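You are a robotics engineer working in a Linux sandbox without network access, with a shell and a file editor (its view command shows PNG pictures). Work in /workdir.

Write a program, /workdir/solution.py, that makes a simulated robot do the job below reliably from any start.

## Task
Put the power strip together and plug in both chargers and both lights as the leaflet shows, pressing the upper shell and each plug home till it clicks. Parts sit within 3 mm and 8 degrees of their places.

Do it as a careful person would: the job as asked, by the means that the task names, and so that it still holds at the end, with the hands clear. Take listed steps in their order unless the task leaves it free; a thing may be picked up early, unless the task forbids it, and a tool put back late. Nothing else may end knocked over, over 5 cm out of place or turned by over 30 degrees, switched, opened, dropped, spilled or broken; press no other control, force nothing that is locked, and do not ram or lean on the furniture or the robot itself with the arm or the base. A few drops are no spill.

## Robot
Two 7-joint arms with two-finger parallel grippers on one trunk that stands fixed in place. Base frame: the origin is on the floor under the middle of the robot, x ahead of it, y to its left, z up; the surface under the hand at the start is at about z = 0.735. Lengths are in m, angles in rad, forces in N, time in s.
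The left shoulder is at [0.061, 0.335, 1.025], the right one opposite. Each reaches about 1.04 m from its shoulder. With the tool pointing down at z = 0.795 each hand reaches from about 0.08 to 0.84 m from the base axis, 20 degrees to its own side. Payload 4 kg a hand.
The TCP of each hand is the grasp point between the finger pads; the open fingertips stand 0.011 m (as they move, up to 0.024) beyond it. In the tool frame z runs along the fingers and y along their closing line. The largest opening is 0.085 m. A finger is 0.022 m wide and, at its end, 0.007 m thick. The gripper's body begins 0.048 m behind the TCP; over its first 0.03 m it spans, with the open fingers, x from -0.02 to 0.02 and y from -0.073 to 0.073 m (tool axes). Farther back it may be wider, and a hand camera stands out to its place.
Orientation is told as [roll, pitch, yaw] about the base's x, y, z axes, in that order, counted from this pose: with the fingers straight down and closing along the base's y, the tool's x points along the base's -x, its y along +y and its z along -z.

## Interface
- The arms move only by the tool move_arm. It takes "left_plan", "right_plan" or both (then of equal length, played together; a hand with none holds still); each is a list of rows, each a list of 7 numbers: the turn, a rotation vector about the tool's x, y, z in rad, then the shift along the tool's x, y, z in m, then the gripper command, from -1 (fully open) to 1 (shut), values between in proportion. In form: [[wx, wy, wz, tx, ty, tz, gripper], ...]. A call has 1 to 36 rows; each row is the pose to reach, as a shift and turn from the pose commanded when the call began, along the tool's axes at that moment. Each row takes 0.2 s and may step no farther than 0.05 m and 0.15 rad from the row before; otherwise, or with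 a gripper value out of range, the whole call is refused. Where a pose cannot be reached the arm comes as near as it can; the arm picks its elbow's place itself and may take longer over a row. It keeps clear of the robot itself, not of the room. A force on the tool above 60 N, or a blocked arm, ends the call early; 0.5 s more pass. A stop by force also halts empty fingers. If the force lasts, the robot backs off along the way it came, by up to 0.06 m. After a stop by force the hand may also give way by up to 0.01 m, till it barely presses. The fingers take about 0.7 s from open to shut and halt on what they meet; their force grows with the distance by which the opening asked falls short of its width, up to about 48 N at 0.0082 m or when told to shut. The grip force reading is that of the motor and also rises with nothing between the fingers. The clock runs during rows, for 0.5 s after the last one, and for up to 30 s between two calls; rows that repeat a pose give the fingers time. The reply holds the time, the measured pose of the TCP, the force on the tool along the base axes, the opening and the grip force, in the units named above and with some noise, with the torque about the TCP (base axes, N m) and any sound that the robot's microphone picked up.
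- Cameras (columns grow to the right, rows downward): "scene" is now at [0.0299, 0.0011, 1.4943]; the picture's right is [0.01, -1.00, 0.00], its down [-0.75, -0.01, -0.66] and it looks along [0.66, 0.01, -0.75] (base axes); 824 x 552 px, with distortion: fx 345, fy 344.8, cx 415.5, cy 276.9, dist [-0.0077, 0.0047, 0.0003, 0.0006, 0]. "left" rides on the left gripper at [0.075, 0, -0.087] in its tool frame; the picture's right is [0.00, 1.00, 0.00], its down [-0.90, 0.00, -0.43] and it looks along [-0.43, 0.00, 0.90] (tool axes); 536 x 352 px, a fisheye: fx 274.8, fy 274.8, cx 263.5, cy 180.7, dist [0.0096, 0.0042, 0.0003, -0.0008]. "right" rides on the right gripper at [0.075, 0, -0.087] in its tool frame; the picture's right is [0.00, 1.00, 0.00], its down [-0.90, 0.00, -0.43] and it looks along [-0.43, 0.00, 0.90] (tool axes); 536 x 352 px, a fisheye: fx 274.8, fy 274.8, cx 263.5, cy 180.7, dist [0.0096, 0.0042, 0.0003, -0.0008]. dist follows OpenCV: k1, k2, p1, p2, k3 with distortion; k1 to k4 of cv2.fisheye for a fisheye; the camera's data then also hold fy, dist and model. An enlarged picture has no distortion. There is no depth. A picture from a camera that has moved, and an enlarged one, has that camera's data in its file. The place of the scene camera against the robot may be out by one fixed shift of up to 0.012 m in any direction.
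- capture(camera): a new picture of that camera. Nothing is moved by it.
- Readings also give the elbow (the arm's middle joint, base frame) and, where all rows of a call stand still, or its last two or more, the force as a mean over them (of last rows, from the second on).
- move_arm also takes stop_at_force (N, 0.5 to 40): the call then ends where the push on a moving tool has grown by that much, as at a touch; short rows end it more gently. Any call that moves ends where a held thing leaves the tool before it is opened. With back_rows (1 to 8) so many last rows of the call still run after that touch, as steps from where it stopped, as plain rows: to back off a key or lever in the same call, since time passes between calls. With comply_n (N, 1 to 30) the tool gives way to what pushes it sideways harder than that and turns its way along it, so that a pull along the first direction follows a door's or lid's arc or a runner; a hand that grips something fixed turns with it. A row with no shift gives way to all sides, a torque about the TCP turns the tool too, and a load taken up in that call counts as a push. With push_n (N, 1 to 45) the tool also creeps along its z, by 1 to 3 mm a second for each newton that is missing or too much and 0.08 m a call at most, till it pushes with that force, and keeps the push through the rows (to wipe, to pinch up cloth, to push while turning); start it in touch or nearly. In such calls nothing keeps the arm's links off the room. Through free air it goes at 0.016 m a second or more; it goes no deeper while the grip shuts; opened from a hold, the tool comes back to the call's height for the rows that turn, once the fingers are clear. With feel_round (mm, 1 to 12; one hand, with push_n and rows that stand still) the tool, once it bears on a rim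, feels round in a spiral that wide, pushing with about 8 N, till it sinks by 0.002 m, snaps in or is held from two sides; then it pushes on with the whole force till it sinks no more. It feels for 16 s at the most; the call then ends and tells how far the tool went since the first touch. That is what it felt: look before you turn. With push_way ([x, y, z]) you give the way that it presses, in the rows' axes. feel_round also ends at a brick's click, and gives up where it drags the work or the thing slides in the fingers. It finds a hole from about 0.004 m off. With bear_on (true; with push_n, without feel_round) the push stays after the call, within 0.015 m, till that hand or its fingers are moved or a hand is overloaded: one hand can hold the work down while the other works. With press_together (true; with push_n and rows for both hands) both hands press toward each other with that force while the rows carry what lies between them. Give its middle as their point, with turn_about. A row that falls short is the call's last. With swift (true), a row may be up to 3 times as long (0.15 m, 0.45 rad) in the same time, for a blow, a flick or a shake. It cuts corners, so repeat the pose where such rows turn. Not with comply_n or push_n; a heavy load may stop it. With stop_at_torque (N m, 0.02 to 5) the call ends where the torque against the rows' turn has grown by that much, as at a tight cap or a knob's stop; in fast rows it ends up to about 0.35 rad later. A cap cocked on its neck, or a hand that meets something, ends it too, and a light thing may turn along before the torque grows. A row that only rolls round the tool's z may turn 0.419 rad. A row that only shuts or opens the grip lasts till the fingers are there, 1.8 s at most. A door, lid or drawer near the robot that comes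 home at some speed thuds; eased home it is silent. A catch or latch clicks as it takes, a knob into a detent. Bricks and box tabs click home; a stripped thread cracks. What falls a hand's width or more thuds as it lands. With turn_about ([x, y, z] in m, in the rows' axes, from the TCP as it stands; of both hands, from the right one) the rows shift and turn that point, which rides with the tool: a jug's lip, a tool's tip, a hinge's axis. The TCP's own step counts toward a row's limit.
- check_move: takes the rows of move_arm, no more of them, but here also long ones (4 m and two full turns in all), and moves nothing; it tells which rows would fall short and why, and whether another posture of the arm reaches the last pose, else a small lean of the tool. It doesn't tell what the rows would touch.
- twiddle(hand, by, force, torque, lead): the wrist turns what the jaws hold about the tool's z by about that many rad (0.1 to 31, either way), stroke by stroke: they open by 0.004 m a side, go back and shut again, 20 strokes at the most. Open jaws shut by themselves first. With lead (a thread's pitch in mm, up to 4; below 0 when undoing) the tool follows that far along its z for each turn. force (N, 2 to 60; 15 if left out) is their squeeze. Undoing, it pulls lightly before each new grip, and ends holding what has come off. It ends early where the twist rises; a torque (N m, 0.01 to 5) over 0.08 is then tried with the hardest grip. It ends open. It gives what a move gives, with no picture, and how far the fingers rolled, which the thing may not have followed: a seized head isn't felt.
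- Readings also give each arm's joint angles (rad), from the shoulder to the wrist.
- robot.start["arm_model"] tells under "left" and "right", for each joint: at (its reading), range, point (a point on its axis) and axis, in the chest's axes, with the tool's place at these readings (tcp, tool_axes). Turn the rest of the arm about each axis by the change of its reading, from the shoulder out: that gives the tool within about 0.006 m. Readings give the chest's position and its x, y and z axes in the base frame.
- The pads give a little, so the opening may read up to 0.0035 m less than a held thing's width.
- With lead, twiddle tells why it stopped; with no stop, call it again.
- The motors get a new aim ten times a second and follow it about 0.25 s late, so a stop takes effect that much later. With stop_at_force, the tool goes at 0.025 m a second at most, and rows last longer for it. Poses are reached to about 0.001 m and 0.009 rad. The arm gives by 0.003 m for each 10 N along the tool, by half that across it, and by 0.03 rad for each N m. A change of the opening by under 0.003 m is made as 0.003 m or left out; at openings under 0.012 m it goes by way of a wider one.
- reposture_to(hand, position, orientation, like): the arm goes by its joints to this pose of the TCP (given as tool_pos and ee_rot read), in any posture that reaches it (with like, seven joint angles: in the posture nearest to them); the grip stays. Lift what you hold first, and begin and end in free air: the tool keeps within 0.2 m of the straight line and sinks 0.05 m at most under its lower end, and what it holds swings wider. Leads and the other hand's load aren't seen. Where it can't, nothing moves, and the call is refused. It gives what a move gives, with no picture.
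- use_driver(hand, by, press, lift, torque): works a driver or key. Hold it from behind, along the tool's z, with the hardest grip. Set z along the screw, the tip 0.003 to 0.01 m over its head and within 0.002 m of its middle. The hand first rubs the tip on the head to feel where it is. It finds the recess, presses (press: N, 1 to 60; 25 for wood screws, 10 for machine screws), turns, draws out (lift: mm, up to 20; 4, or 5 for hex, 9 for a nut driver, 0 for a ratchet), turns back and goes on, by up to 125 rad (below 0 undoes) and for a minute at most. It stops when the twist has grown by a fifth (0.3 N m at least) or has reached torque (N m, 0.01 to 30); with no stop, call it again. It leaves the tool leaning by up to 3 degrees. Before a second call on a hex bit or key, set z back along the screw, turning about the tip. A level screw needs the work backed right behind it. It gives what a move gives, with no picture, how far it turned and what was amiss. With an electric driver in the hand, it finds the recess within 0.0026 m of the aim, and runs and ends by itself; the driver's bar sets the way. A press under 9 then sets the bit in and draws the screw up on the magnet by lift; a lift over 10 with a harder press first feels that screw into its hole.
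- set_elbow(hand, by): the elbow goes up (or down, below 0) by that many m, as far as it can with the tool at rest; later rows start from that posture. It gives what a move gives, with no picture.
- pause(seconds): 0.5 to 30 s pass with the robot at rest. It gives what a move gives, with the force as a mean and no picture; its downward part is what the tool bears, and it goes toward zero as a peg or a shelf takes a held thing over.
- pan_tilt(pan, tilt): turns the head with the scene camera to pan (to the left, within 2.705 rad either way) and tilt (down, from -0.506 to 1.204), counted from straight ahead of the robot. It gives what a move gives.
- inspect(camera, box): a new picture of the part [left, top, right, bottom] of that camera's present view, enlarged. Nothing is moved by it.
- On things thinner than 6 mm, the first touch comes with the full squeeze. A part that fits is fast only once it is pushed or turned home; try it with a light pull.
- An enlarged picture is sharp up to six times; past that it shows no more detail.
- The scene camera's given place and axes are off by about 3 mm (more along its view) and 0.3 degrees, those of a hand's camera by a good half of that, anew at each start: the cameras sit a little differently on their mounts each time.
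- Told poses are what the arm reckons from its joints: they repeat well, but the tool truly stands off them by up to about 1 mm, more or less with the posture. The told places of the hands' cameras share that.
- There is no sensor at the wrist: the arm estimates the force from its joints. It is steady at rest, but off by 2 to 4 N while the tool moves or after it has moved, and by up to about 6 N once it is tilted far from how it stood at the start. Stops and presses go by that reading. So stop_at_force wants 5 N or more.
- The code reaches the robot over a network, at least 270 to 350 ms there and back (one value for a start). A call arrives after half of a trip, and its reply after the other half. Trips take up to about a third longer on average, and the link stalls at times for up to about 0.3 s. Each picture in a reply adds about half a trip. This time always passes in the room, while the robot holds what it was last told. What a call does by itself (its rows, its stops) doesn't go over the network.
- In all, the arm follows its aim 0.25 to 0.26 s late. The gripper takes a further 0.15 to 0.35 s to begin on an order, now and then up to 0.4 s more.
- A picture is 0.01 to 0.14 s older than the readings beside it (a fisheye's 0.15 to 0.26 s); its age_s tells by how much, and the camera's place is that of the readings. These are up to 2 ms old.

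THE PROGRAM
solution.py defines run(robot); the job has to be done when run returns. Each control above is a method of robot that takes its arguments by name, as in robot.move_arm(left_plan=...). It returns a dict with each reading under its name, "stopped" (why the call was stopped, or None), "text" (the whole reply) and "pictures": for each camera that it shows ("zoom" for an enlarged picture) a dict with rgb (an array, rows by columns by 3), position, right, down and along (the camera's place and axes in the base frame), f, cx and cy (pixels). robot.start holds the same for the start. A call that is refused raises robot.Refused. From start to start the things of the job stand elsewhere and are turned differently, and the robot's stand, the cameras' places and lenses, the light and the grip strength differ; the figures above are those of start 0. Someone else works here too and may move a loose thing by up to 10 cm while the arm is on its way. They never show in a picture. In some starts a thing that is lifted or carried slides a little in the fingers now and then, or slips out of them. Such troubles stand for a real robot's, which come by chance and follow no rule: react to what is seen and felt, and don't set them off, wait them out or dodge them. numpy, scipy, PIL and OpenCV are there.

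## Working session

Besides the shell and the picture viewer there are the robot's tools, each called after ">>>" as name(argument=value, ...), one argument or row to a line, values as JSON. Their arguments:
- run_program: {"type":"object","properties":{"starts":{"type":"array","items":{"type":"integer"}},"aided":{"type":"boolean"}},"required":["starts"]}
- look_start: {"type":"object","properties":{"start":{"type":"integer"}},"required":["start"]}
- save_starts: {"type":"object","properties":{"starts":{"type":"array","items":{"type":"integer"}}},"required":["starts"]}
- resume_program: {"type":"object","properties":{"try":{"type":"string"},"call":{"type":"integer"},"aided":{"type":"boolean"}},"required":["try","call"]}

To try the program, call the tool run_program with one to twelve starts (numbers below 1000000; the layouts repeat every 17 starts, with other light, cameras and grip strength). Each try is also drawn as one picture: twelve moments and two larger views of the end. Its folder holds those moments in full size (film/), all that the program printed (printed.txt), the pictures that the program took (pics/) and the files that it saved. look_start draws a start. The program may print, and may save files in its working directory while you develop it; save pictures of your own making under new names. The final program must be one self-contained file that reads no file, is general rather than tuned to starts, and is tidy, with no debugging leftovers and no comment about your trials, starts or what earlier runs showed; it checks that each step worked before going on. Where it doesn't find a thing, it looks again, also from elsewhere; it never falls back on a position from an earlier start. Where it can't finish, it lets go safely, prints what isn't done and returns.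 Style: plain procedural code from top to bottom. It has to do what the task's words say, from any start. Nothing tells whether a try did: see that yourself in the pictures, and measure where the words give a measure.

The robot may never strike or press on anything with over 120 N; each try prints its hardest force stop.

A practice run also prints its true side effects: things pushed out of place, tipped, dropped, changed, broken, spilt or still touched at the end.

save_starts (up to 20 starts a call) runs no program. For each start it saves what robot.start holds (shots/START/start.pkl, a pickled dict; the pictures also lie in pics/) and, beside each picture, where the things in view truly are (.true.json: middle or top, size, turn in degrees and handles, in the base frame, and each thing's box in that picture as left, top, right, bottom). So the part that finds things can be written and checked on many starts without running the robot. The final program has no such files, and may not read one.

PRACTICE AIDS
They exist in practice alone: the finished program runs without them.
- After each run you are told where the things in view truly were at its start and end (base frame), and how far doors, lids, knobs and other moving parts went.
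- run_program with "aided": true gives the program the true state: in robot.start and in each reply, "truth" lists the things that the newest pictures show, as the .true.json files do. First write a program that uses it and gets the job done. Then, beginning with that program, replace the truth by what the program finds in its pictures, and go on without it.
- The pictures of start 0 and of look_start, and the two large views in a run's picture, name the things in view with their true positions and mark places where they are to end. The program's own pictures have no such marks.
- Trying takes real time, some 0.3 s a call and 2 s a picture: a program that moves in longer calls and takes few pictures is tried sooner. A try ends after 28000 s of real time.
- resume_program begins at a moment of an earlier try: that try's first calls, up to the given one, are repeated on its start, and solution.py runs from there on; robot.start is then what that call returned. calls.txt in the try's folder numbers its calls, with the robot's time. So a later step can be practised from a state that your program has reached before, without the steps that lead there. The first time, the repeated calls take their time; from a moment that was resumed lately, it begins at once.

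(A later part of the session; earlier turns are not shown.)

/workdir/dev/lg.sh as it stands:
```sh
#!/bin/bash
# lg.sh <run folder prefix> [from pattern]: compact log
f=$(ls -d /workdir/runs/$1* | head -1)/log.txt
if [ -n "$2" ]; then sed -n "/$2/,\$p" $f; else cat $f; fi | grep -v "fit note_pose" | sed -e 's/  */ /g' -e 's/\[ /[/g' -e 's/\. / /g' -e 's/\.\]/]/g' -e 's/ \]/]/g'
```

```bash
cd /workdir; ./dev/lg.sh 026_start40 "== contact" | grep -v "fit judge\|pic " | sed -e 's/ e \[[^]]*\] \[[^]]*\]//' | cut -c1-150
```

```text
== contact bar (call 18)
 #19 t66 r [379.8 -479.8 999.9] F [1 0 0] w85.2 0N 
 PLAN contact bar l worth -4.8 w3/17 tip [0 0 12] pick yaw 90 lean 35H r727 place yaw 90 lean 35H r582 1.1s
 #21 t71 l [773.7 18.9 821.2] F [0 1 0] w16.8 0N 
 LOOK contact bar True [777.2 5.1 750.9] tilt 0 /0 err [2.2 0.1 -0.1] flat 0.1s
 #23 t73 l [777.1 18.9 808.7] F [-2 1 1] w16.8 0N 
 #24 t75 l [776.7 18.7 776] F [0 0 2] w16.8 0N 8.0 
 #25 t77 l [776.8 18.7 776.2] F [0 0 2] w2.9 34N 
 #26 t79 l [776.5 19.4 820.2] F [1 1 1] w2.9 35N 
INJECT contact bar 2/6 [645 -4 820]
PRINT Trouble: the contact bar was dropped for practice
 #28 t86 l [380.7 479.8 998.7] F [1 1 0] w12.7 0N 
== contact bar (call 28)
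 SURVEY contact bar [674.9 -11.6 751] tilt 0 /0 err [-0.1 0.4 -0] flat
 SURVEYED 6.5s
 #31 t98 r [653.7 -19.6 832.8] F [0 0 3] w85.2 0N 
 LOOK contact bar True [674.8 -15.2 763.1] tilt 0 /0 err [-0.2 -3.2 12.1] flat 3.6s
 PLAN contact bar r worth 0.0 w3/17 tip [0 0 7] pick yaw -90 lean 0 r698 place yaw -90 lean 0 r645 0.9s
 #34 t106 r [673.9 -15.6 832.2] F [2 0 -1] w17.3 0N 
 LOOK contact bar True [675.1 -12 750.9] tilt 0 /0 err [0.1 0 -0.1] flat 3.2s
 PLAN contact bar r worth 0.1 w3/17 tip [0 0 7] pick yaw -90 lean 0 r699 place yaw -90 lean 0 r645 0.6s
 #37 t112 r [675.1 -11.8 820.3] F [2 0 1] w17.3 0N 
 LOOK contact bar True [675.1 -12.1 750.8] tilt 0 /0 err [0.1 -0.1 -0.2] flat 4.3s
 #39 t118 r [675.6 -11.7 807.4] F [2 -1 1] w17.3 0N 
 #40 t121 r [675.1 -11.9 775] F [1 -1 1] w17.3 0N 8.0 
 #41 t122 r [675.4 -11.8 775.1] F [-1 0 1] w2.9 35N 
 #42 t124 r [674.3 -11.9 819.2] F [1 -1 -1] w2.9 35N 
 #43 t126 r [618.6 -21.7 819.2] F [2 -3 -1] w2.9 35N 
 fit look_at_load contact bar d [0.3 0.5 -0.3] deg [-0.1 0.1 0.4] sc 0.51 sup 81
 fit look_at_load contact bar d [0.3 0.5 -0.3] deg [-0.1 0.1 0.4] sc 0.51 sup 82
 LOAD [619.1 -22.3 794.7] tilt 0 /1 err [0.1 -0.3 -0.3] None
 fit arm_error JIG d [0.3 -0.6 -0.4] deg [0.1 0 -0] sc 0.52 sup 152
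 #46 t128 r [618.8 -21.6 819.2] F [0 -2 0] w2.9 34N 
 #47 t130 r [618.6 -22.1 793.6] F [1 -1 2] w2.9 34N 8.0 
 #48 t132 r [619 -21.7 783.8] F [2 0 0] w2.9 34N 8.0 
 #49 t133 r [619 -21.9 784] F [1 0 1] w13.9 0N 
 #50 t135 r [619.1 -22.1 829] F [2 -3 0] w13.9 0N 
 SEATED True
== contact bar (call 51)
 #52 t140 r [379.1 -479.8 999.6] F [-1 -1 0] w13.9 0N 
 PLAN contact bar l worth -1.0 w3/17 tip [0 0 10] pick yaw 90 lean 15H r700 place yaw 90 lean 15H r606 0.7s
 #54 t145 l [714.9 11.3 822.4] F [0 0 1] w16.8 0N 
 LOOK contact bar True [716.1 5.3 750.9] tilt 0 /0 err [1.1 0.3 -0.1] flat 0.2s
 #56 t146 l [717 11.5 808.8] F [-1 1 1] w16.8 0N 
 #57 t149 l [715.9 11 776.8] F [0 0 2] w16.8 0N 8.0 
 #58 t150 l [716 11 777.1] F [0 0 2] w2.9 34N 
 #59 t152 l [715.9 11.2 820.9] F [0 1 -1] w2.9 34N 
INJECT contact bar 3/4 [600 -16 822]
PRINT Trouble: the contact bar was dropped for practice
 #61 t158 l [378.2 479.3 999.4] F [-1 -1 1] w12.7 0N 
== contact bar (call 61)
 SURVEY contact bar [600.1 -23.2 763.9] tilt 90 /90 err [-4.9 -0.2 6.9] 
 SURVEYED 6.3s
 #64 t169 r [595.6 -17.8 849.4] F [2 0 0] w85.2 0N 
 LOOK contact bar True [604.1 -23.1 760.2] tilt 96 /90 err [-0.9 -0.1 3.2] 4.2s
 PLAN contact bar None 0.5s
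 DRAG contact bar [604 -23 760]
 #66 t177 r [602.2 -23.4 820.6] F [1 0 1] w0.0 21N 
 #67 t180 r [602.6 -23 782.5] F [2 -1 0] w0.0 29N 8.0 
 #68 t187 r [566.1 -23 767.9] F [5 0 6] w0.0 21N 8.0 [np.float64(1.2246467991473532e-16), np.float64(-0.0), np.float64(1.0)] 
 #69 t188 r [563.3 -22.6 808.9] F [1 0 0] w0.0 21N 
== contact bar (call 69)
 #70 t190 r [562.9 -22.9 813.2] F [1 -1 -1] w0.0 21N 
 #71 t193 r [380 -480.9 999.6] F [0 -1 1] w0.0 21N 
 SURVEY contact bar [581.6 -22 752] tilt 23 /44 err [-0.4 -0 1] 
 SURVEYED 6.7s
 #74 t205 r [576.4 -16.8 836.7] F [1 -1 -1] w85.2 0N 
 LOOK contact bar True [581 -22.1 751.4] tilt 29 /44 err [-1 -0.1 0.4] 4.2s
 PLAN contact bar None 0.4s
 DRAG contact bar [581 -22 751]
 #76 t212 r [578.8 -22.4 812.3] F [1 -1 1] w0.0 25N 
 #77 t216 r [578.9 -21.5 777.8] F [-1 -1 5] w0.0 25N 8.0 
 #78 t222 r [547 -22.5 767.9] F [10 1 10] w0.0 25N 8.0 [np.float64(1.224646799147353e-16), np.float64(-0.0), np.float64(0.9999999999999998)] 
 #79 t224 r [539.8 -22.1 806.3] F [1 -1 0] w0.0 25N 
== contact bar (call 79)
 #80 t225 r [539.8 -21.4 813.7] F [1 -1 -1] w0.0 25N 
 #81 t228 r [380.5 -480 1000.7] F [2 -1 -1] w0.0 25N 
 SURVEY contact bar [572.6 -20.7 762.3] tilt 53 /52 err [-8.4 1.3 11.3] 
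 SURVEYED 6.6s
 #84 t240 r [568.1 -14.9 847.2] F [1 0 0] w84.7 0N 
 LOOK contact bar True [579.5 -22.3 753.7] tilt 33 /52 err [-1.5 -0.3 2.7] 3.7s
 PLAN contact bar None 0.3s
 DRAG contact bar [580 -22 754]
 #86 t247 r [577.9 -22.1 816.9] F [1 -1 0] w0.0 32N 
 #87 t250 r [577.3 -22.5 779.3] F [2 -1 0] w0.0 32N 8.0 
 #88 t257 r [544.5 -22.4 767.9] F [8 0 9] w0.0 32N 8.0 [np.float64(1.2246467991473532e-16), np.float64(-0.0), np.float64(1.0)] 
 #89 t258 r [538.4 -22.1 806.5] F [1 1 -2] w0.0 31N 
== contact bar (call 89)
 #90 t260 r [538 -21.9 813.6] F [1 0 -2] w0.0 32N 
 #91 t263 r [377.3 -478.6 1000.8] F [1 0 -1] w0.0 32N 
 SURVEY contact bar [580.6 -21.9 751.5] tilt 20 /53 err [-0.4 0.1 0.5] 
 SURVEYED 6.7s
 #94 t275 r [575.6 -17.3 833.7] F [0 2 0] w85.2 0N 
 LOOK contact bar True [579.9 -22.2 752.6] tilt 32 /53 err [-1.1 -0.2 1.6] 4.2s
 PLAN contact bar None 0.3s
 DRAG contact bar [580 -22 753]
 #96 t282 r [578 -22.5 816] F [1 0 0] w0.0 32N 
 #97 t286 r [577.4 -21.7 777.7] F [0 -1 0] w0.0 32N 8.0 
 #98 t292 r [544.9 -22.2 768] F [10 -2 8] w0.0 32N 8.0 [np.float64(1.2246467991473532e-16), np.float64(-0.0), np.float64(1.0)] 
 #99 t294 r [538.4 -22 805.7] F [2 -3 0] w0.0 32N 
== contact bar (call 99)
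 #100 t295 r [537.9 -22.2 814] F [1 -1 0] w0.0 32N 
 #101 t298 r [381.2 -479.8 1000.7] F [1 -1 1] w0.0 32N 
 SURVEY contact bar [580.5 -21.8 751.4] tilt 21 /53 err [0.5 0.2 0.4] 
 SURVEYED 6.4s
 #104 t310 r [575.4 -15.6 836.2] F [1 1 -1] w84.7 0N 
 LOOK contact bar True [579.8 -22.5 752.6] tilt 32 /53 err [-0.2 -0.5 1.6] 3.9s
 PLAN contact bar None 0.3s
 DRAG contact bar [580 -22 753]
 #106 t317 r [577.5 -22 815.2] F [2 1 1] w0.0 31N 
 #107 t320 r [577.8 -22.6 777.8] F [0 -3 2] w0.0 31N 8.0 
 #108 t327 r [545.8 -22.6 768.1] F [9 0 10] w0.0 31N 8.0 [np.float64(1.2246467991473532e-16), np.float64(-0.0), np.float64(1.0)] 
 #109 t328 r [538.9 -22.6 805.3] F [1 1 0] w0.0 31N 
== contact bar (call 109)
 #110 t329 r [538.9 -22.5 813.1] F [0 -2 1] w0.0 30N 
 #111 t333 r [379.2 -479.9 999.7] F [2 2 -1] w0.0 31N 
 SURVEY contact bar [578.6 -21.6 750.1] tilt 20 /72 err [-0.4 -0.6 1.1] 
 SURVEYED 7.0s
 #114 t345 r [573.3 -16 835.3] F [0 0 1] w85.2 0N 
 LOOK contact bar True [577.1 -22.5 754.6] tilt 35 /72 err [-1.9 -1.5 5.6] 4.2s
 PLAN contact bar None 0.3s
 DRAG contact bar [577 -22 755]
 #116 t352 r [575.3 -22.6 820.7] F [1 -1 0] w0.0 32N 
 #117 t356 r [575.3 -22.5 782.9] F [1 0 -1] w0.0 32N 8.0 
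 #118 t362 r [542.5 -22.4 767.9] F [7 1 10] w0.0 32N 8.0 [np.float64(1.2246467991473532e-16), np.float64(-0.0), np.float64(1.0)] 
 #119 t364 r [535.8 -22.4 806.5] F [3 1 0] w0.0 32N 
 #120 t365 r [535.5 -22.5 813.5] F [1 -2 -1] w0.0 32N 
 #121 t369 r [379.5 -479.4 1000.8] F [1 2 0] w0.0 32N 
PRINT Not done: contact bar.
```

```bash
cd /workdir && ./dev/lg.sh 026_start45 "== contact" | grep -v "fit judge\|pic " | sed -e 's/ e \[[^]]*\] \[[^]]*\]//' | cut -c1-150 | head -70
```

```text
== contact bar (call 18)
 #19 t64 r [379.4 -479.4 999.2] F [1 1 -1] w85.1 0N 
 PLAN contact bar l worth -4.0 w3/17 tip [0 0 12] pick yaw 90 lean 35H r721 place yaw 90 lean 35H r571 1.0s
 #21 t68 l [773.6 69.9 822.2] F [-1 1 0] w16.5 0N 
 LOOK contact bar True [775.2 55.4 750.8] tilt 0 /0 err [0.2 0.4 -0.2] flat 0.1s
 #23 t70 l [775.2 68.8 808.2] F [-2 1 3] w16.5 0N 
 #24 t72 l [774.9 69.1 776.1] F [0 0 3] w16.5 0N 8.0 
 #25 t74 l [775 69.2 776.5] F [0 0 3] w2.8 41N 
 #26 t76 l [775 69.7 821.7] F [-1 0 0] w2.8 41N 
INJECT contact bar 3/5 [618 42 821]
PRINT Trouble: the contact bar was dropped for practice
 #28 t83 l [379.7 479.8 1000.2] F [1 2 -1] w12.9 0N 
== contact bar (call 28)
 SURVEY contact bar [647.1 33.7 747.6] tilt 7 /70 err [-1.9 0.7 0.6] 
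 SURVEYED 12.3s
 #31 t100 l [641.9 29 830.2] F [0 3 1] w85.1 0N 
 LOOK contact bar True [649.5 33.1 745.2] tilt 67 /70 err [0.5 0.1 -1.8] 5.1s
 PLAN contact bar None 0.4s
 DRAG contact bar [649 33 745]
 #33 t109 l [651.2 32.6 805.5] F [0 3 1] w0.0 36N 
 #34 t112 l [651.6 31.8 772] F [0 2 6] w0.0 35N 8.0 
 #35 t118 l [679.2 6.1 767.5] F [-4 6 8] w0.0 36N 8.0 [np.float64(1.2246467991473532e-16), np.float64(-0.0), np.float64(1.0)] 
 #36 t120 l [679 3.2 808.7] F [-1 1 1] w0.0 36N 
== contact bar (call 36)
 #37 t121 l [679 3.5 812.9] F [-2 0 0] w0.0 36N 
 #38 t125 l [378.9 479.7 1000.1] F [-2 2 1] w0.0 36N 
 SURVEY contact bar [624.2 34 775.8] tilt 18 /70 err [-24.8 2 28.8] 
 SURVEYED 9.4s
 #41 t139 l [619.3 29.2 859.1] F [0 0 0] w84.8 0N 
 LOOK contact bar True [649.6 33.3 747.1] tilt 57 /70 err [0.6 1.3 0.1] 4.3s
 PLAN contact bar None 0.2s
 DRAG contact bar [650 33 747]
 #43 t147 l [651.7 31.7 807.1] F [0 1 2] w0.0 35N 
 #44 t150 l [651.6 31.9 772.3] F [0 2 5] w0.0 35N 8.0 
 #45 t157 l [679 5.9 767.5] F [-6 7 9] w0.0 35N 8.0 [np.float64(1.2246467991473532e-16), np.float64(-0.0), np.float64(1.0)] 
 #46 t158 l [679.2 4.1 808.5] F [-1 0 1] w0.0 35N 
== contact bar (call 46)
 #47 t160 l [679.2 4.2 814.1] F [-1 2 -1] w0.0 35N 
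 #48 t164 l [378.5 479.9 998.2] F [0 2 1] w0.0 35N 
 SURVEY contact bar [643.8 32.4 751] tilt 0 /69 err [-5.2 0.4 4] flat
 SURVEYED 9.2s
 #51 t177 l [639.3 27.8 833.8] F [-1 1 1] w84.8 0N 
 LOOK contact bar True [648.7 32.5 747.3] tilt 65 /69 err [-0.3 0.5 0.3] 4.9s
 PLAN contact bar None 0.3s
 DRAG contact bar [649 33 747]
 #53 t186 l [650.5 32 805.7] F [0 3 2] w0.0 38N 
 #54 t189 l [651.9 31.5 771.9] F [-3 2 6] w0.0 38N 8.0 
 #55 t195 l [685.3 16.9 767.4] F [-7 3 10] w0.0 37N 8.0 [np.float64(1.2246467991473532e-16), np.float64(-0.0), np.float64(1.0)] 
 #56 t197 l [685.8 16.6 808.3] F [0 2 0] w0.0 38N 
== contact bar (call 56)
 #57 t198 l [685.4 16.9 813.5] F [0 3 0] w0.0 37N 
 #58 t202 l [380.7 480.6 1001.4] F [1 0 1] w0.0 38N 
 SURVEY contact bar [625.8 29 775.8] tilt 58 /69 err [-22.2 -3 28.8] 
 SURVEYED 9.3s
 #61 t216 l [621.2 24.5 858.2] F [0 1 1] w85.1 0N 
 LOOK contact bar True [648.5 32.3 747.6] tilt 64 /69 err [0.5 0.3 0.6] 4.1s
 PLAN contact bar None 0.3s
 DRAG contact bar [648 32 748]
 #63 t224 l [650.8 32.1 807.3] F [0 3 -2] w0.0 37N 
 #64 t227 l [651.4 32 772.8] F [-1 3 2] w0.0 37N 8.0 STOP row 13 (left hand): touch; the 
 #65 t234 l [684.8 16.5 767.5] F [-8 6 10] w0.0 38N 8.0 [np.float64(1.2246467991473532e-16), np.float64(-0.0), np.float64(1.0)] 
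 #66 t235 l [687 16.3 808.6] F [0 1 -1] w0.0 38N 
== contact bar (call 66)
 #67 t236 l [687.2 16.6 814.5] F [-2 0 -1] w0.0 37N 
 #68 t240 l [380.2 479.9 1000.6] F [1 2 0] w0.0 37N 
 SURVEY contact bar [637.8 32.7 758.9] tilt 14 /69 err [-11.2 1.7 11.9] 
 SURVEYED 9.3s
 #71 t254 l [633.1 27.8 842.4] F [0 2 1] w85.1 0N 
 LOOK contact bar True [646.1 32.5 753.9] tilt 11 /69 err [-2.9 1.5 6.9] 4.8s
 PLAN contact bar l worth -1.6 w3/17 tip [0 0 11] pick yaw 91 lean 8 r700 place yaw 90 lean 5L r656 0.4s
```

```bash
cd /workdir && cat build.sh && wc -l src/*.py dev/*.py && ls
```

```text
#!/bin/bash
# build.sh [final | extra files...]
cd /workdir
if [ "$1" = final ]; then cat src/*.py > solution.py; else cat src/*.py dev/debug.py "$@" > solution.py; fi
python3 -c "import ast,sys; ast.parse(open('solution.py').read())" && python3 -m pyflakes solution.py 2>/dev/null | head
   131 src/a_geom.py
   153 src/b_models.py
   220 src/c_fit.py
   148 src/d_arm.py
   285 src/e_find.py
   256 src/f_plan.py
    89 src/g_travel.py
   261 src/h_look.py
   319 src/i_steps.py
    91 dev/debug.py
    28 dev/dims.py
    64 dev/dv.py
    21 dev/inject.py
    10 dev/mont.py
    15 dev/ov.py
    31 dev/pic.py
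    42 dev/replay.py
     8 dev/sub.py
    22 dev/t_armerr.py
    25 dev/t_bar.py
    18 dev/t_cal.py
    20 dev/t_cal2.py
    44 dev/t_find.py
    23 dev/t_flip.py
    20 dev/t_moves.py
    14 dev/t_pass.py
    36 dev/t_plan.py
    42 dev/t_rel.py
    31 dev/t_rel2.py
    15 dev/t_seat.py
    12 dev/t_state.py
     6 dev/x_bardrop.py
     3 dev/x_press.py
    65 dev/xlib.py
  2568 total
build.sh
dev
pics
resume.sh
runs
shots
solution.py
src
start0
```

```bash
cd /workdir && cat src/i_steps.py
```

```text
# ---------------------------------------------------------------------------
# Taking a part and putting it in.
# ---------------------------------------------------------------------------

SQUEEZE = 9.0
SEAT_SLACK = 3.5
GIVE = 0.4
PUSH_STEP = 13.0
GENTLE_PUSH = 12.0
HARDEST_PUSH = 52.0
DRAGS = (15, 25, 40)
NUDGES = ((0, 0), (0, 0), (1.2, 0), (-1.2, 0), (0, 1.2), (0, -1.2))


def first_feasible(world, thing, plans):
    """The first of the plans that hasn't failed twice and that the robot says it can reach."""
    for plan in [plan for plan in plans if untried(thing, plan)][:10]:
        start, end = thing["pose"] @ plan["grasp"], plan["target"] @ plan["grasp"]
        park(world, OTHER[plan["hand"]])
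        if in_reach(world, plan["hand"], [raised(start, LOOK_RISE), start, raised(end, 60), end]):
            return plan
    return None


def choose_plan(world, thing, aside):
    """A plan to put a thing in, to pass it on or to move it to a better place first; with aside, only to move it."""
    kind, maps = KINDS[thing["kind"]], graded_maps(world, thing)
    picks = picks_for(world, thing["kind"], thing["pose"], maps)
    plan = None if aside else first_feasible(world, thing, seating_plans(world, thing, picks, maps))
    if plan is None and not aside and np.ptp(kind["body"]["skin"][:, 0]) > 100:
        plan = first_feasible(world, thing, passing_plans(world, thing, picks, maps))
    if plan is None or (plan["worth"] < -3.5 and thing["stagings"] < 2 and kind["reversible"]):
        return first_feasible(world, thing, staging_plans(world, thing, picks, maps)) or plan
    return plan


def untried(thing, plan):
    misses = [off_by(thing["pose"] @ plan["grasp"], earlier) for earlier in thing["grips"]]
    return sum(gap < 5 and twist < 0.25 for gap, twist in misses) < 2


def approach(world, thing, aside=False):
    """Brings a hand over a thing, with a plan that still suits what the hand's camera shows there."""
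    for _ in range(5):
        plan, planned = choose_plan(world, thing, aside), thing["pose"]
        if plan is None:
            return None
        travel(world, plan["hand"], raised(planned @ plan["grasp"], LOOK_RISE), plan["opening"])
        look_closely(world, plan["hand"], thing)
        grip = thing["pose"] @ plan["grasp"]
        clear = clearance_grades(graded_maps(world, thing), grip[:3, :3], grip[None, :3, 3], plan["width"],
                                 (plan["opening"] - plan["width"]) / 2)[0]
        if clear and alike(body_of(thing), planned, thing["pose"], 8, 0.15):
            return plan
    raise Trouble(f"the {thing['kind']} keeps showing in a different place")


def close_on(world, thing, plan):
    """Shuts the fingers on a thing that lies between them, and notes how they hold it."""
    hand, arm = plan["hand"], world[plan["hand"]]
    follow(world, hand, [arm["aim"]], max(0.0, plan["width"] - SQUEEZE), touching=True)
    if not -min(3.6, plan["width"] / 2) < arm["width"] - plan["width"] < 2:
        follow(world, hand, [arm["aim"]], plan["opening"], touching=True)
        thing.update(measured=False, fallen=True)
        raise Trouble(f"the fingers didn't close squarely on the {thing['kind']}")
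    grasp = inv(thing["pose"]) @ arm["pose"]
    grasp[:3, 3] += grasp[:3, 1] * ((plan["grasp"] - grasp)[:3, 3] @ grasp[:3, 1])
    arm.update(load=thing, grasp=grasp, held_width=arm["width"], origin=thing["pose"])
    thing.update(clicks=world["clicks"], measured=False, presses=0)


def grip(world, thing, plan):
    """Takes hold of a thing from above. For one that lies low, the fingertips first feel for what it lies on."""
    hand, pose = plan["hand"], thing["pose"] @ plan["grasp"]
    thing["grips"].append(pose)
    go(world, hand, raised(pose, 0.7 * LOOK_RISE), step=15.0)
    short = lower(world, hand, pose)
    if short > 2.5:
        thing.update(measured=False, flat=False)
        raise Trouble(f"the fingers met something on the way to the {thing['kind']}")
    if "onward" in plan:
        lower(world, hand, raised(pose, -4), step=1.0)
        move(world, hand, raised(pose, (world[hand]["pose"] - pose)[2, 3]), touching=True)
    close_on(world, thing, plan)
    for other in neighbours(world, thing, 5):
        other["measured"] = False


def pass_on(world, plan):
    """Gives the held thing to the other hand."""
    hand, onward = plan["hand"], plan["onward"]
    arm, thing, taker = world[hand], world[hand]["load"], onward["hand"]
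    travel(world, hand, plan["target"] @ arm["grasp"])
    held, back = arm["pose"] @ inv(arm["grasp"]), frame((0, 0, -LOOK_RISE))
    go(world, taker, held @ onward["grasp"] @ back, opening=onward["opening"], settle=2)
    view = enlarge(world, taker, apply(held, body_of(thing)["skin"]), 18)
    thing["pose"], score, _ = fit_pose(body_of(thing), held, [view], (3, 3, 0.5, 2, 0.5, 10),
                                       [(hand_cover(arm["width"]), arm["pose"])], (12, 5, 2, 1, 0.6), held)
    if score < 0.2:
        raise Trouble(f"the {thing['kind']} isn't seen in the fingers")
    go(world, taker, thing["pose"] @ onward["grasp"] @ back, step=15.0)
    go(world, taker, thing["pose"] @ onward["grasp"], step=5.0, stop_at_force=TOUCH)
    close_on(world, thing, onward)
    world[taker]["origin"], arm["load"] = raised(onward["target"], 10), None
    follow(world, hand, [arm["aim"]], plan["opening"], touching=True)
    go(world, hand, arm["aim"] @ back, step=12.0)


def let_go(world, hand):
    arm = world[hand]
    arm["load"]["pose"] = arm["load"]["last"] = arm["pose"] @ inv(arm["grasp"])
    arm["load"] = None
    follow(world, hand, [arm["aim"]], arm["width"] + 1 + 2 * release_spread(arm["width"]), touching=True)
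    go(world, hand, raised(arm["aim"], LOOK_RISE + max(0.0, arm["pose"][2, 3] - arm["aim"][2, 3])), step=12.0, settle=1)


def clicked(world, thing):
    """Whether a click has been heard since the thing was last gripped."""
    return world["clicks"] > thing.get("clicks", np.inf)


def press_home(world, hand, home, entered, resting_force):
    """Pushes straight down, harder and harder, till a click is heard.

    The push stays gentle as long as the tool stands more than the height "entered" above its home.
    """
    arm, clicks, start = world[hand], world["clicks"], world[hand]["aim"]
    for _ in range(12):
        force, gap = arm["force"] - resting_force, arm["pose"][2, 3] - home[2, 3]
        wanting = (HARDEST_PUSH if gap < entered else GENTLE_PUSH) - force[2]
        if world["clicks"] > clicks or wanting < 3 or gap < -4:
            break
        step = GIVE * (force * (0.6, 0.6, 0) - min(PUSH_STEP, wanting) * EZ)
        if move(world, hand, moved(arm["aim"], step), step=1.5, settle=1, touching=True):
            break
    move(world, hand, raised(start, arm["pose"][2, 3] - start[2, 3]), step=4.0, touching=True)


def press_on_top(world, thing, goal):
    """Presses a thing that stands in its seat home with the fingertips."""
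    kind = KINDS[thing["kind"]]
    opening = kind.get("press_opening", 0.0)
    point = apply(goal, (0, 0, kind["body"]["skin"][:, 2].max() + fingertip(opening)))
    hand, home = easiest(world, [tool_pose(point, turn_of(world["strip"])[2] + turn) for turn in (0, np.pi)])
    travel(world, hand, raised(home, 30), opening)
    home, resting_force = arm_error(world, hand) @ home, world[hand]["force"]
    thing.update(clicks=world["clicks"], measured=False, presses=thing["presses"] + 1)
    go_over(world, hand, home)
    lower(world, hand, raised(home, -3), step=3.5)
    if not clicked(world, thing):
        press_home(world, hand, home, kind["clicks"] + 1, resting_force)
    go(world, hand, raised(home, LOOK_RISE), step=12.0)
    if not clicked(world, thing):
        raise Trouble(f"the {thing['kind']} doesn't click")


def set_down(world, hand, target):
    """Lowers the held thing straight down till it rests, at about the target's height, and lets go."""
    arm = world[hand]
    lower(world, hand, raised(arm["aim"], (target @ arm["grasp"] - arm["aim"])[2, 3] - 10), step=3.0)
    let_go(world, hand)


def stage(world, hand, target):
    """Moves the held thing to a free place."""
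    arm, thing = world[hand], world[hand]["load"]
    travel(world, hand, raised(target @ arm["grasp"], 20))
    look_at_load(world, hand)
    go_over(world, hand, target @ arm["grasp"])
    set_down(world, hand, target)
    thing.update(flat=True, fallen=False, stagings=thing["stagings"] + 1)


def set_in(world, hand, goal):
    """Puts the held thing into its seat and presses it home if it is to click."""
    arm, thing = world[hand], world[hand]["load"]
    kind = KINDS[thing["kind"]]
    drop, aside = kind.get("drop", 0.0), kind.get("aside", 0.0) * world["strip"][:3, 1]
    entered = kind.get("clicks", drop + SEAT_SLACK)
    for nudge in NUDGES:
        travel(world, hand, moved(goal @ arm["grasp"], aside + (kind["depth"] + 20) * EZ))
        look_at_load(world, hand)
        seen_goal = arm_error(world, hand) @ goal
        home = seen_goal @ frame((*nudge, 0)) @ arm["grasp"]
        go_over(world, hand, home)
        resting_force = arm["force"]
        if lower(world, hand, raised(home, kind["depth"] + 4)) < 2:
            lower(world, hand, raised(home, drop or -3), step=2.0)
            if "clicks" in kind and not clicked(world, thing):
                press_home(world, hand, home, entered, resting_force)
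        if arm["pose"][2, 3] - home[2, 3] < entered:
            let_go(world, hand)
            if clicked(world, thing) if "clicks" in kind else seated(world, hand, thing, seen_goal):
                return
            thing.update(flat=False, fallen=True)
            raise Trouble(f"the {thing['kind']} isn't home")
    raise Trouble(f"the {thing['kind']} doesn't go into its seat")


def drag_clear(world, thing):
    """Puts the shut fingertips on a thing and drags it toward more room."""
    heights, middle = height_map(world, thing), centre_of(thing)
    points = apply(thing["pose"], surface_points(body_of(thing)["solids"], [5] * 9))
    floor = np.uint8(heights < world["strip"][2, 3] + 1)
    room = cv2.distanceTransform(floor, cv2.DIST_L2, 5) - cv2.distanceTransform(1 - floor, cv2.DIST_L2, 5)
    ways = [reach * np.array([np.cos(a), np.sin(a), 0]) for reach in DRAGS for a in np.arange(16) * np.pi / 8]
    way = max(ways, key=lambda way: sum(np.minimum(map_at(room, points + share * way), 20).mean()
                                        for share in (0.5, 1, 1)))
    top = np.r_[middle[:2], points[:, 2].max()] + 2 * unit(way)
    yaw = np.arctan2(thing["pose"][1, 0], thing["pose"][0, 0])
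    hand, pose = easiest(world, [tool_pose(top, yaw + turn, -lean * EY) @ frame(-fingertip(0) * EZ)
                                 for turn in (0, np.pi) for lean in (0, 0.3, 0.6)])
    travel(world, hand, raised(pose, 30), 0.0)
    lower(world, hand, raised(pose, -8), step=3.0)
    move(world, hand, moved(world[hand]["aim"], way), step=1.5, push_n=TOUCH, push_way=list(-pose[2, :3]))
    go(world, hand, raised(world[hand]["pose"], LOOK_RISE), step=12.0)
    thing.update(pose=None, last=moved(thing["pose"], way), fallen=True, grips=[])


def clear_away(world, thing):
    """Makes room for the fingers around a thing, by moving a neighbour or else the thing itself."""
    for other in neighbours(world, thing, 30):
        make_sure_of(world, other)
        plan = other["kind"] != "contact bar" and approach(world, other, aside=True)
        if plan:
            grip(world, other, plan)
            return stage(world, plan["hand"], plan["target"])
    drag_clear(world, thing)


def seat_under(world, thing):
    """The goal at which a thing already stands, if there is one; it may be yet to press home."""
    for goal in goals_of(world, thing):
        shift = (thing["pose"] - goal)[:3, 3]
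        if (np.hypot(*shift[:2]) < 2.5 and -4 < shift[2] < KINDS[thing["kind"]].get("clicks", SEAT_SLACK)
                and off_by(thing["pose"], goal)[1] < 0.1):
            return goal
    return None


def advance(world, thing):
    """Takes the next step with a thing: frees it, moves it nearer or puts it in. Returns its goal once it is in."""
    if thing["pose"] is None:
        find_again(world, thing)
    make_sure_of(world, thing)
    goal = seat_under(world, thing)
    if goal is not None and thing["presses"] < 2:
        if "clicks" in KINDS[thing["kind"]] and not clicked(world, thing):
            press_on_top(world, thing, goal)
        return goal
    plan = approach(world, thing)
    if plan is None:
        clear_away(world, thing)
        return None
    grip(world, thing, plan)
    if "onward" in plan:
        pass_on(world, plan)
        plan = plan["onward"]
    if not plan["seated"]:
        stage(world, plan["hand"], plan["target"])
        return None
    set_in(world, plan["hand"], plan["target"])
    return plan["target"]


def clear_hands(world):
    """Puts back what is still held, or puts it down where the hand is, and parks both arms."""
    for hand in HANDS:
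        arm = world[hand]
        if arm["load"] and arm["width"] < arm["held_width"] - min(4, arm["held_width"] / 2):
            lose_load(arm)
        if arm["load"]:
            with contextlib.suppress(Trouble):
                travel(world, hand, raised(arm["origin"] @ arm["grasp"], 20))
        if arm["load"]:
            arm["load"]["flat"] = False
            set_down(world, hand, arm["origin"])
    for hand in HANDS:
        try:
            park(world, hand)
        except Trouble:
            unwind(world, hand)


# ---------------------------------------------------------------------------
# The job.
# ---------------------------------------------------------------------------

MOST_TRIES = 12
CHECKED_AFTER = ("charging module", "socket insert", "stick lamp")


def run(robot):
    world, troubled = new_world(robot), False
    while left_to_do(world) and left_to_do(world)[0]["tries"] < MOST_TRIES:
        thing = left_to_do(world)[0]
        thing["tries"] += 1
        try:
            if troubled:
                clear_hands(world)
            troubled = False
            if not world["ready"]:
                get_bearings(world)
            goal = advance(world, thing)
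            if goal is not None:
                thing.update(pose=goal, last=goal, done=True, fallen=False)
                if thing["kind"] in CHECKED_AFTER and all(rest["kind"] != thing["kind"] for rest in left_to_do(world)):
                    survey(world, scene_views(world))
        except (Trouble, robot.Refused) as trouble:
            print("Trouble:", trouble)
            troubled = True
    try:
        clear_hands(world)
    except (Trouble, robot.Refused) as trouble:
        print("The hands aren't clear:", trouble)
    undone = ", ".join(thing["kind"] for thing in left_to_do(world))
    print(f"Not done: {undone}." if undone else "The power strip is together and all four plugs have clicked home.")
```

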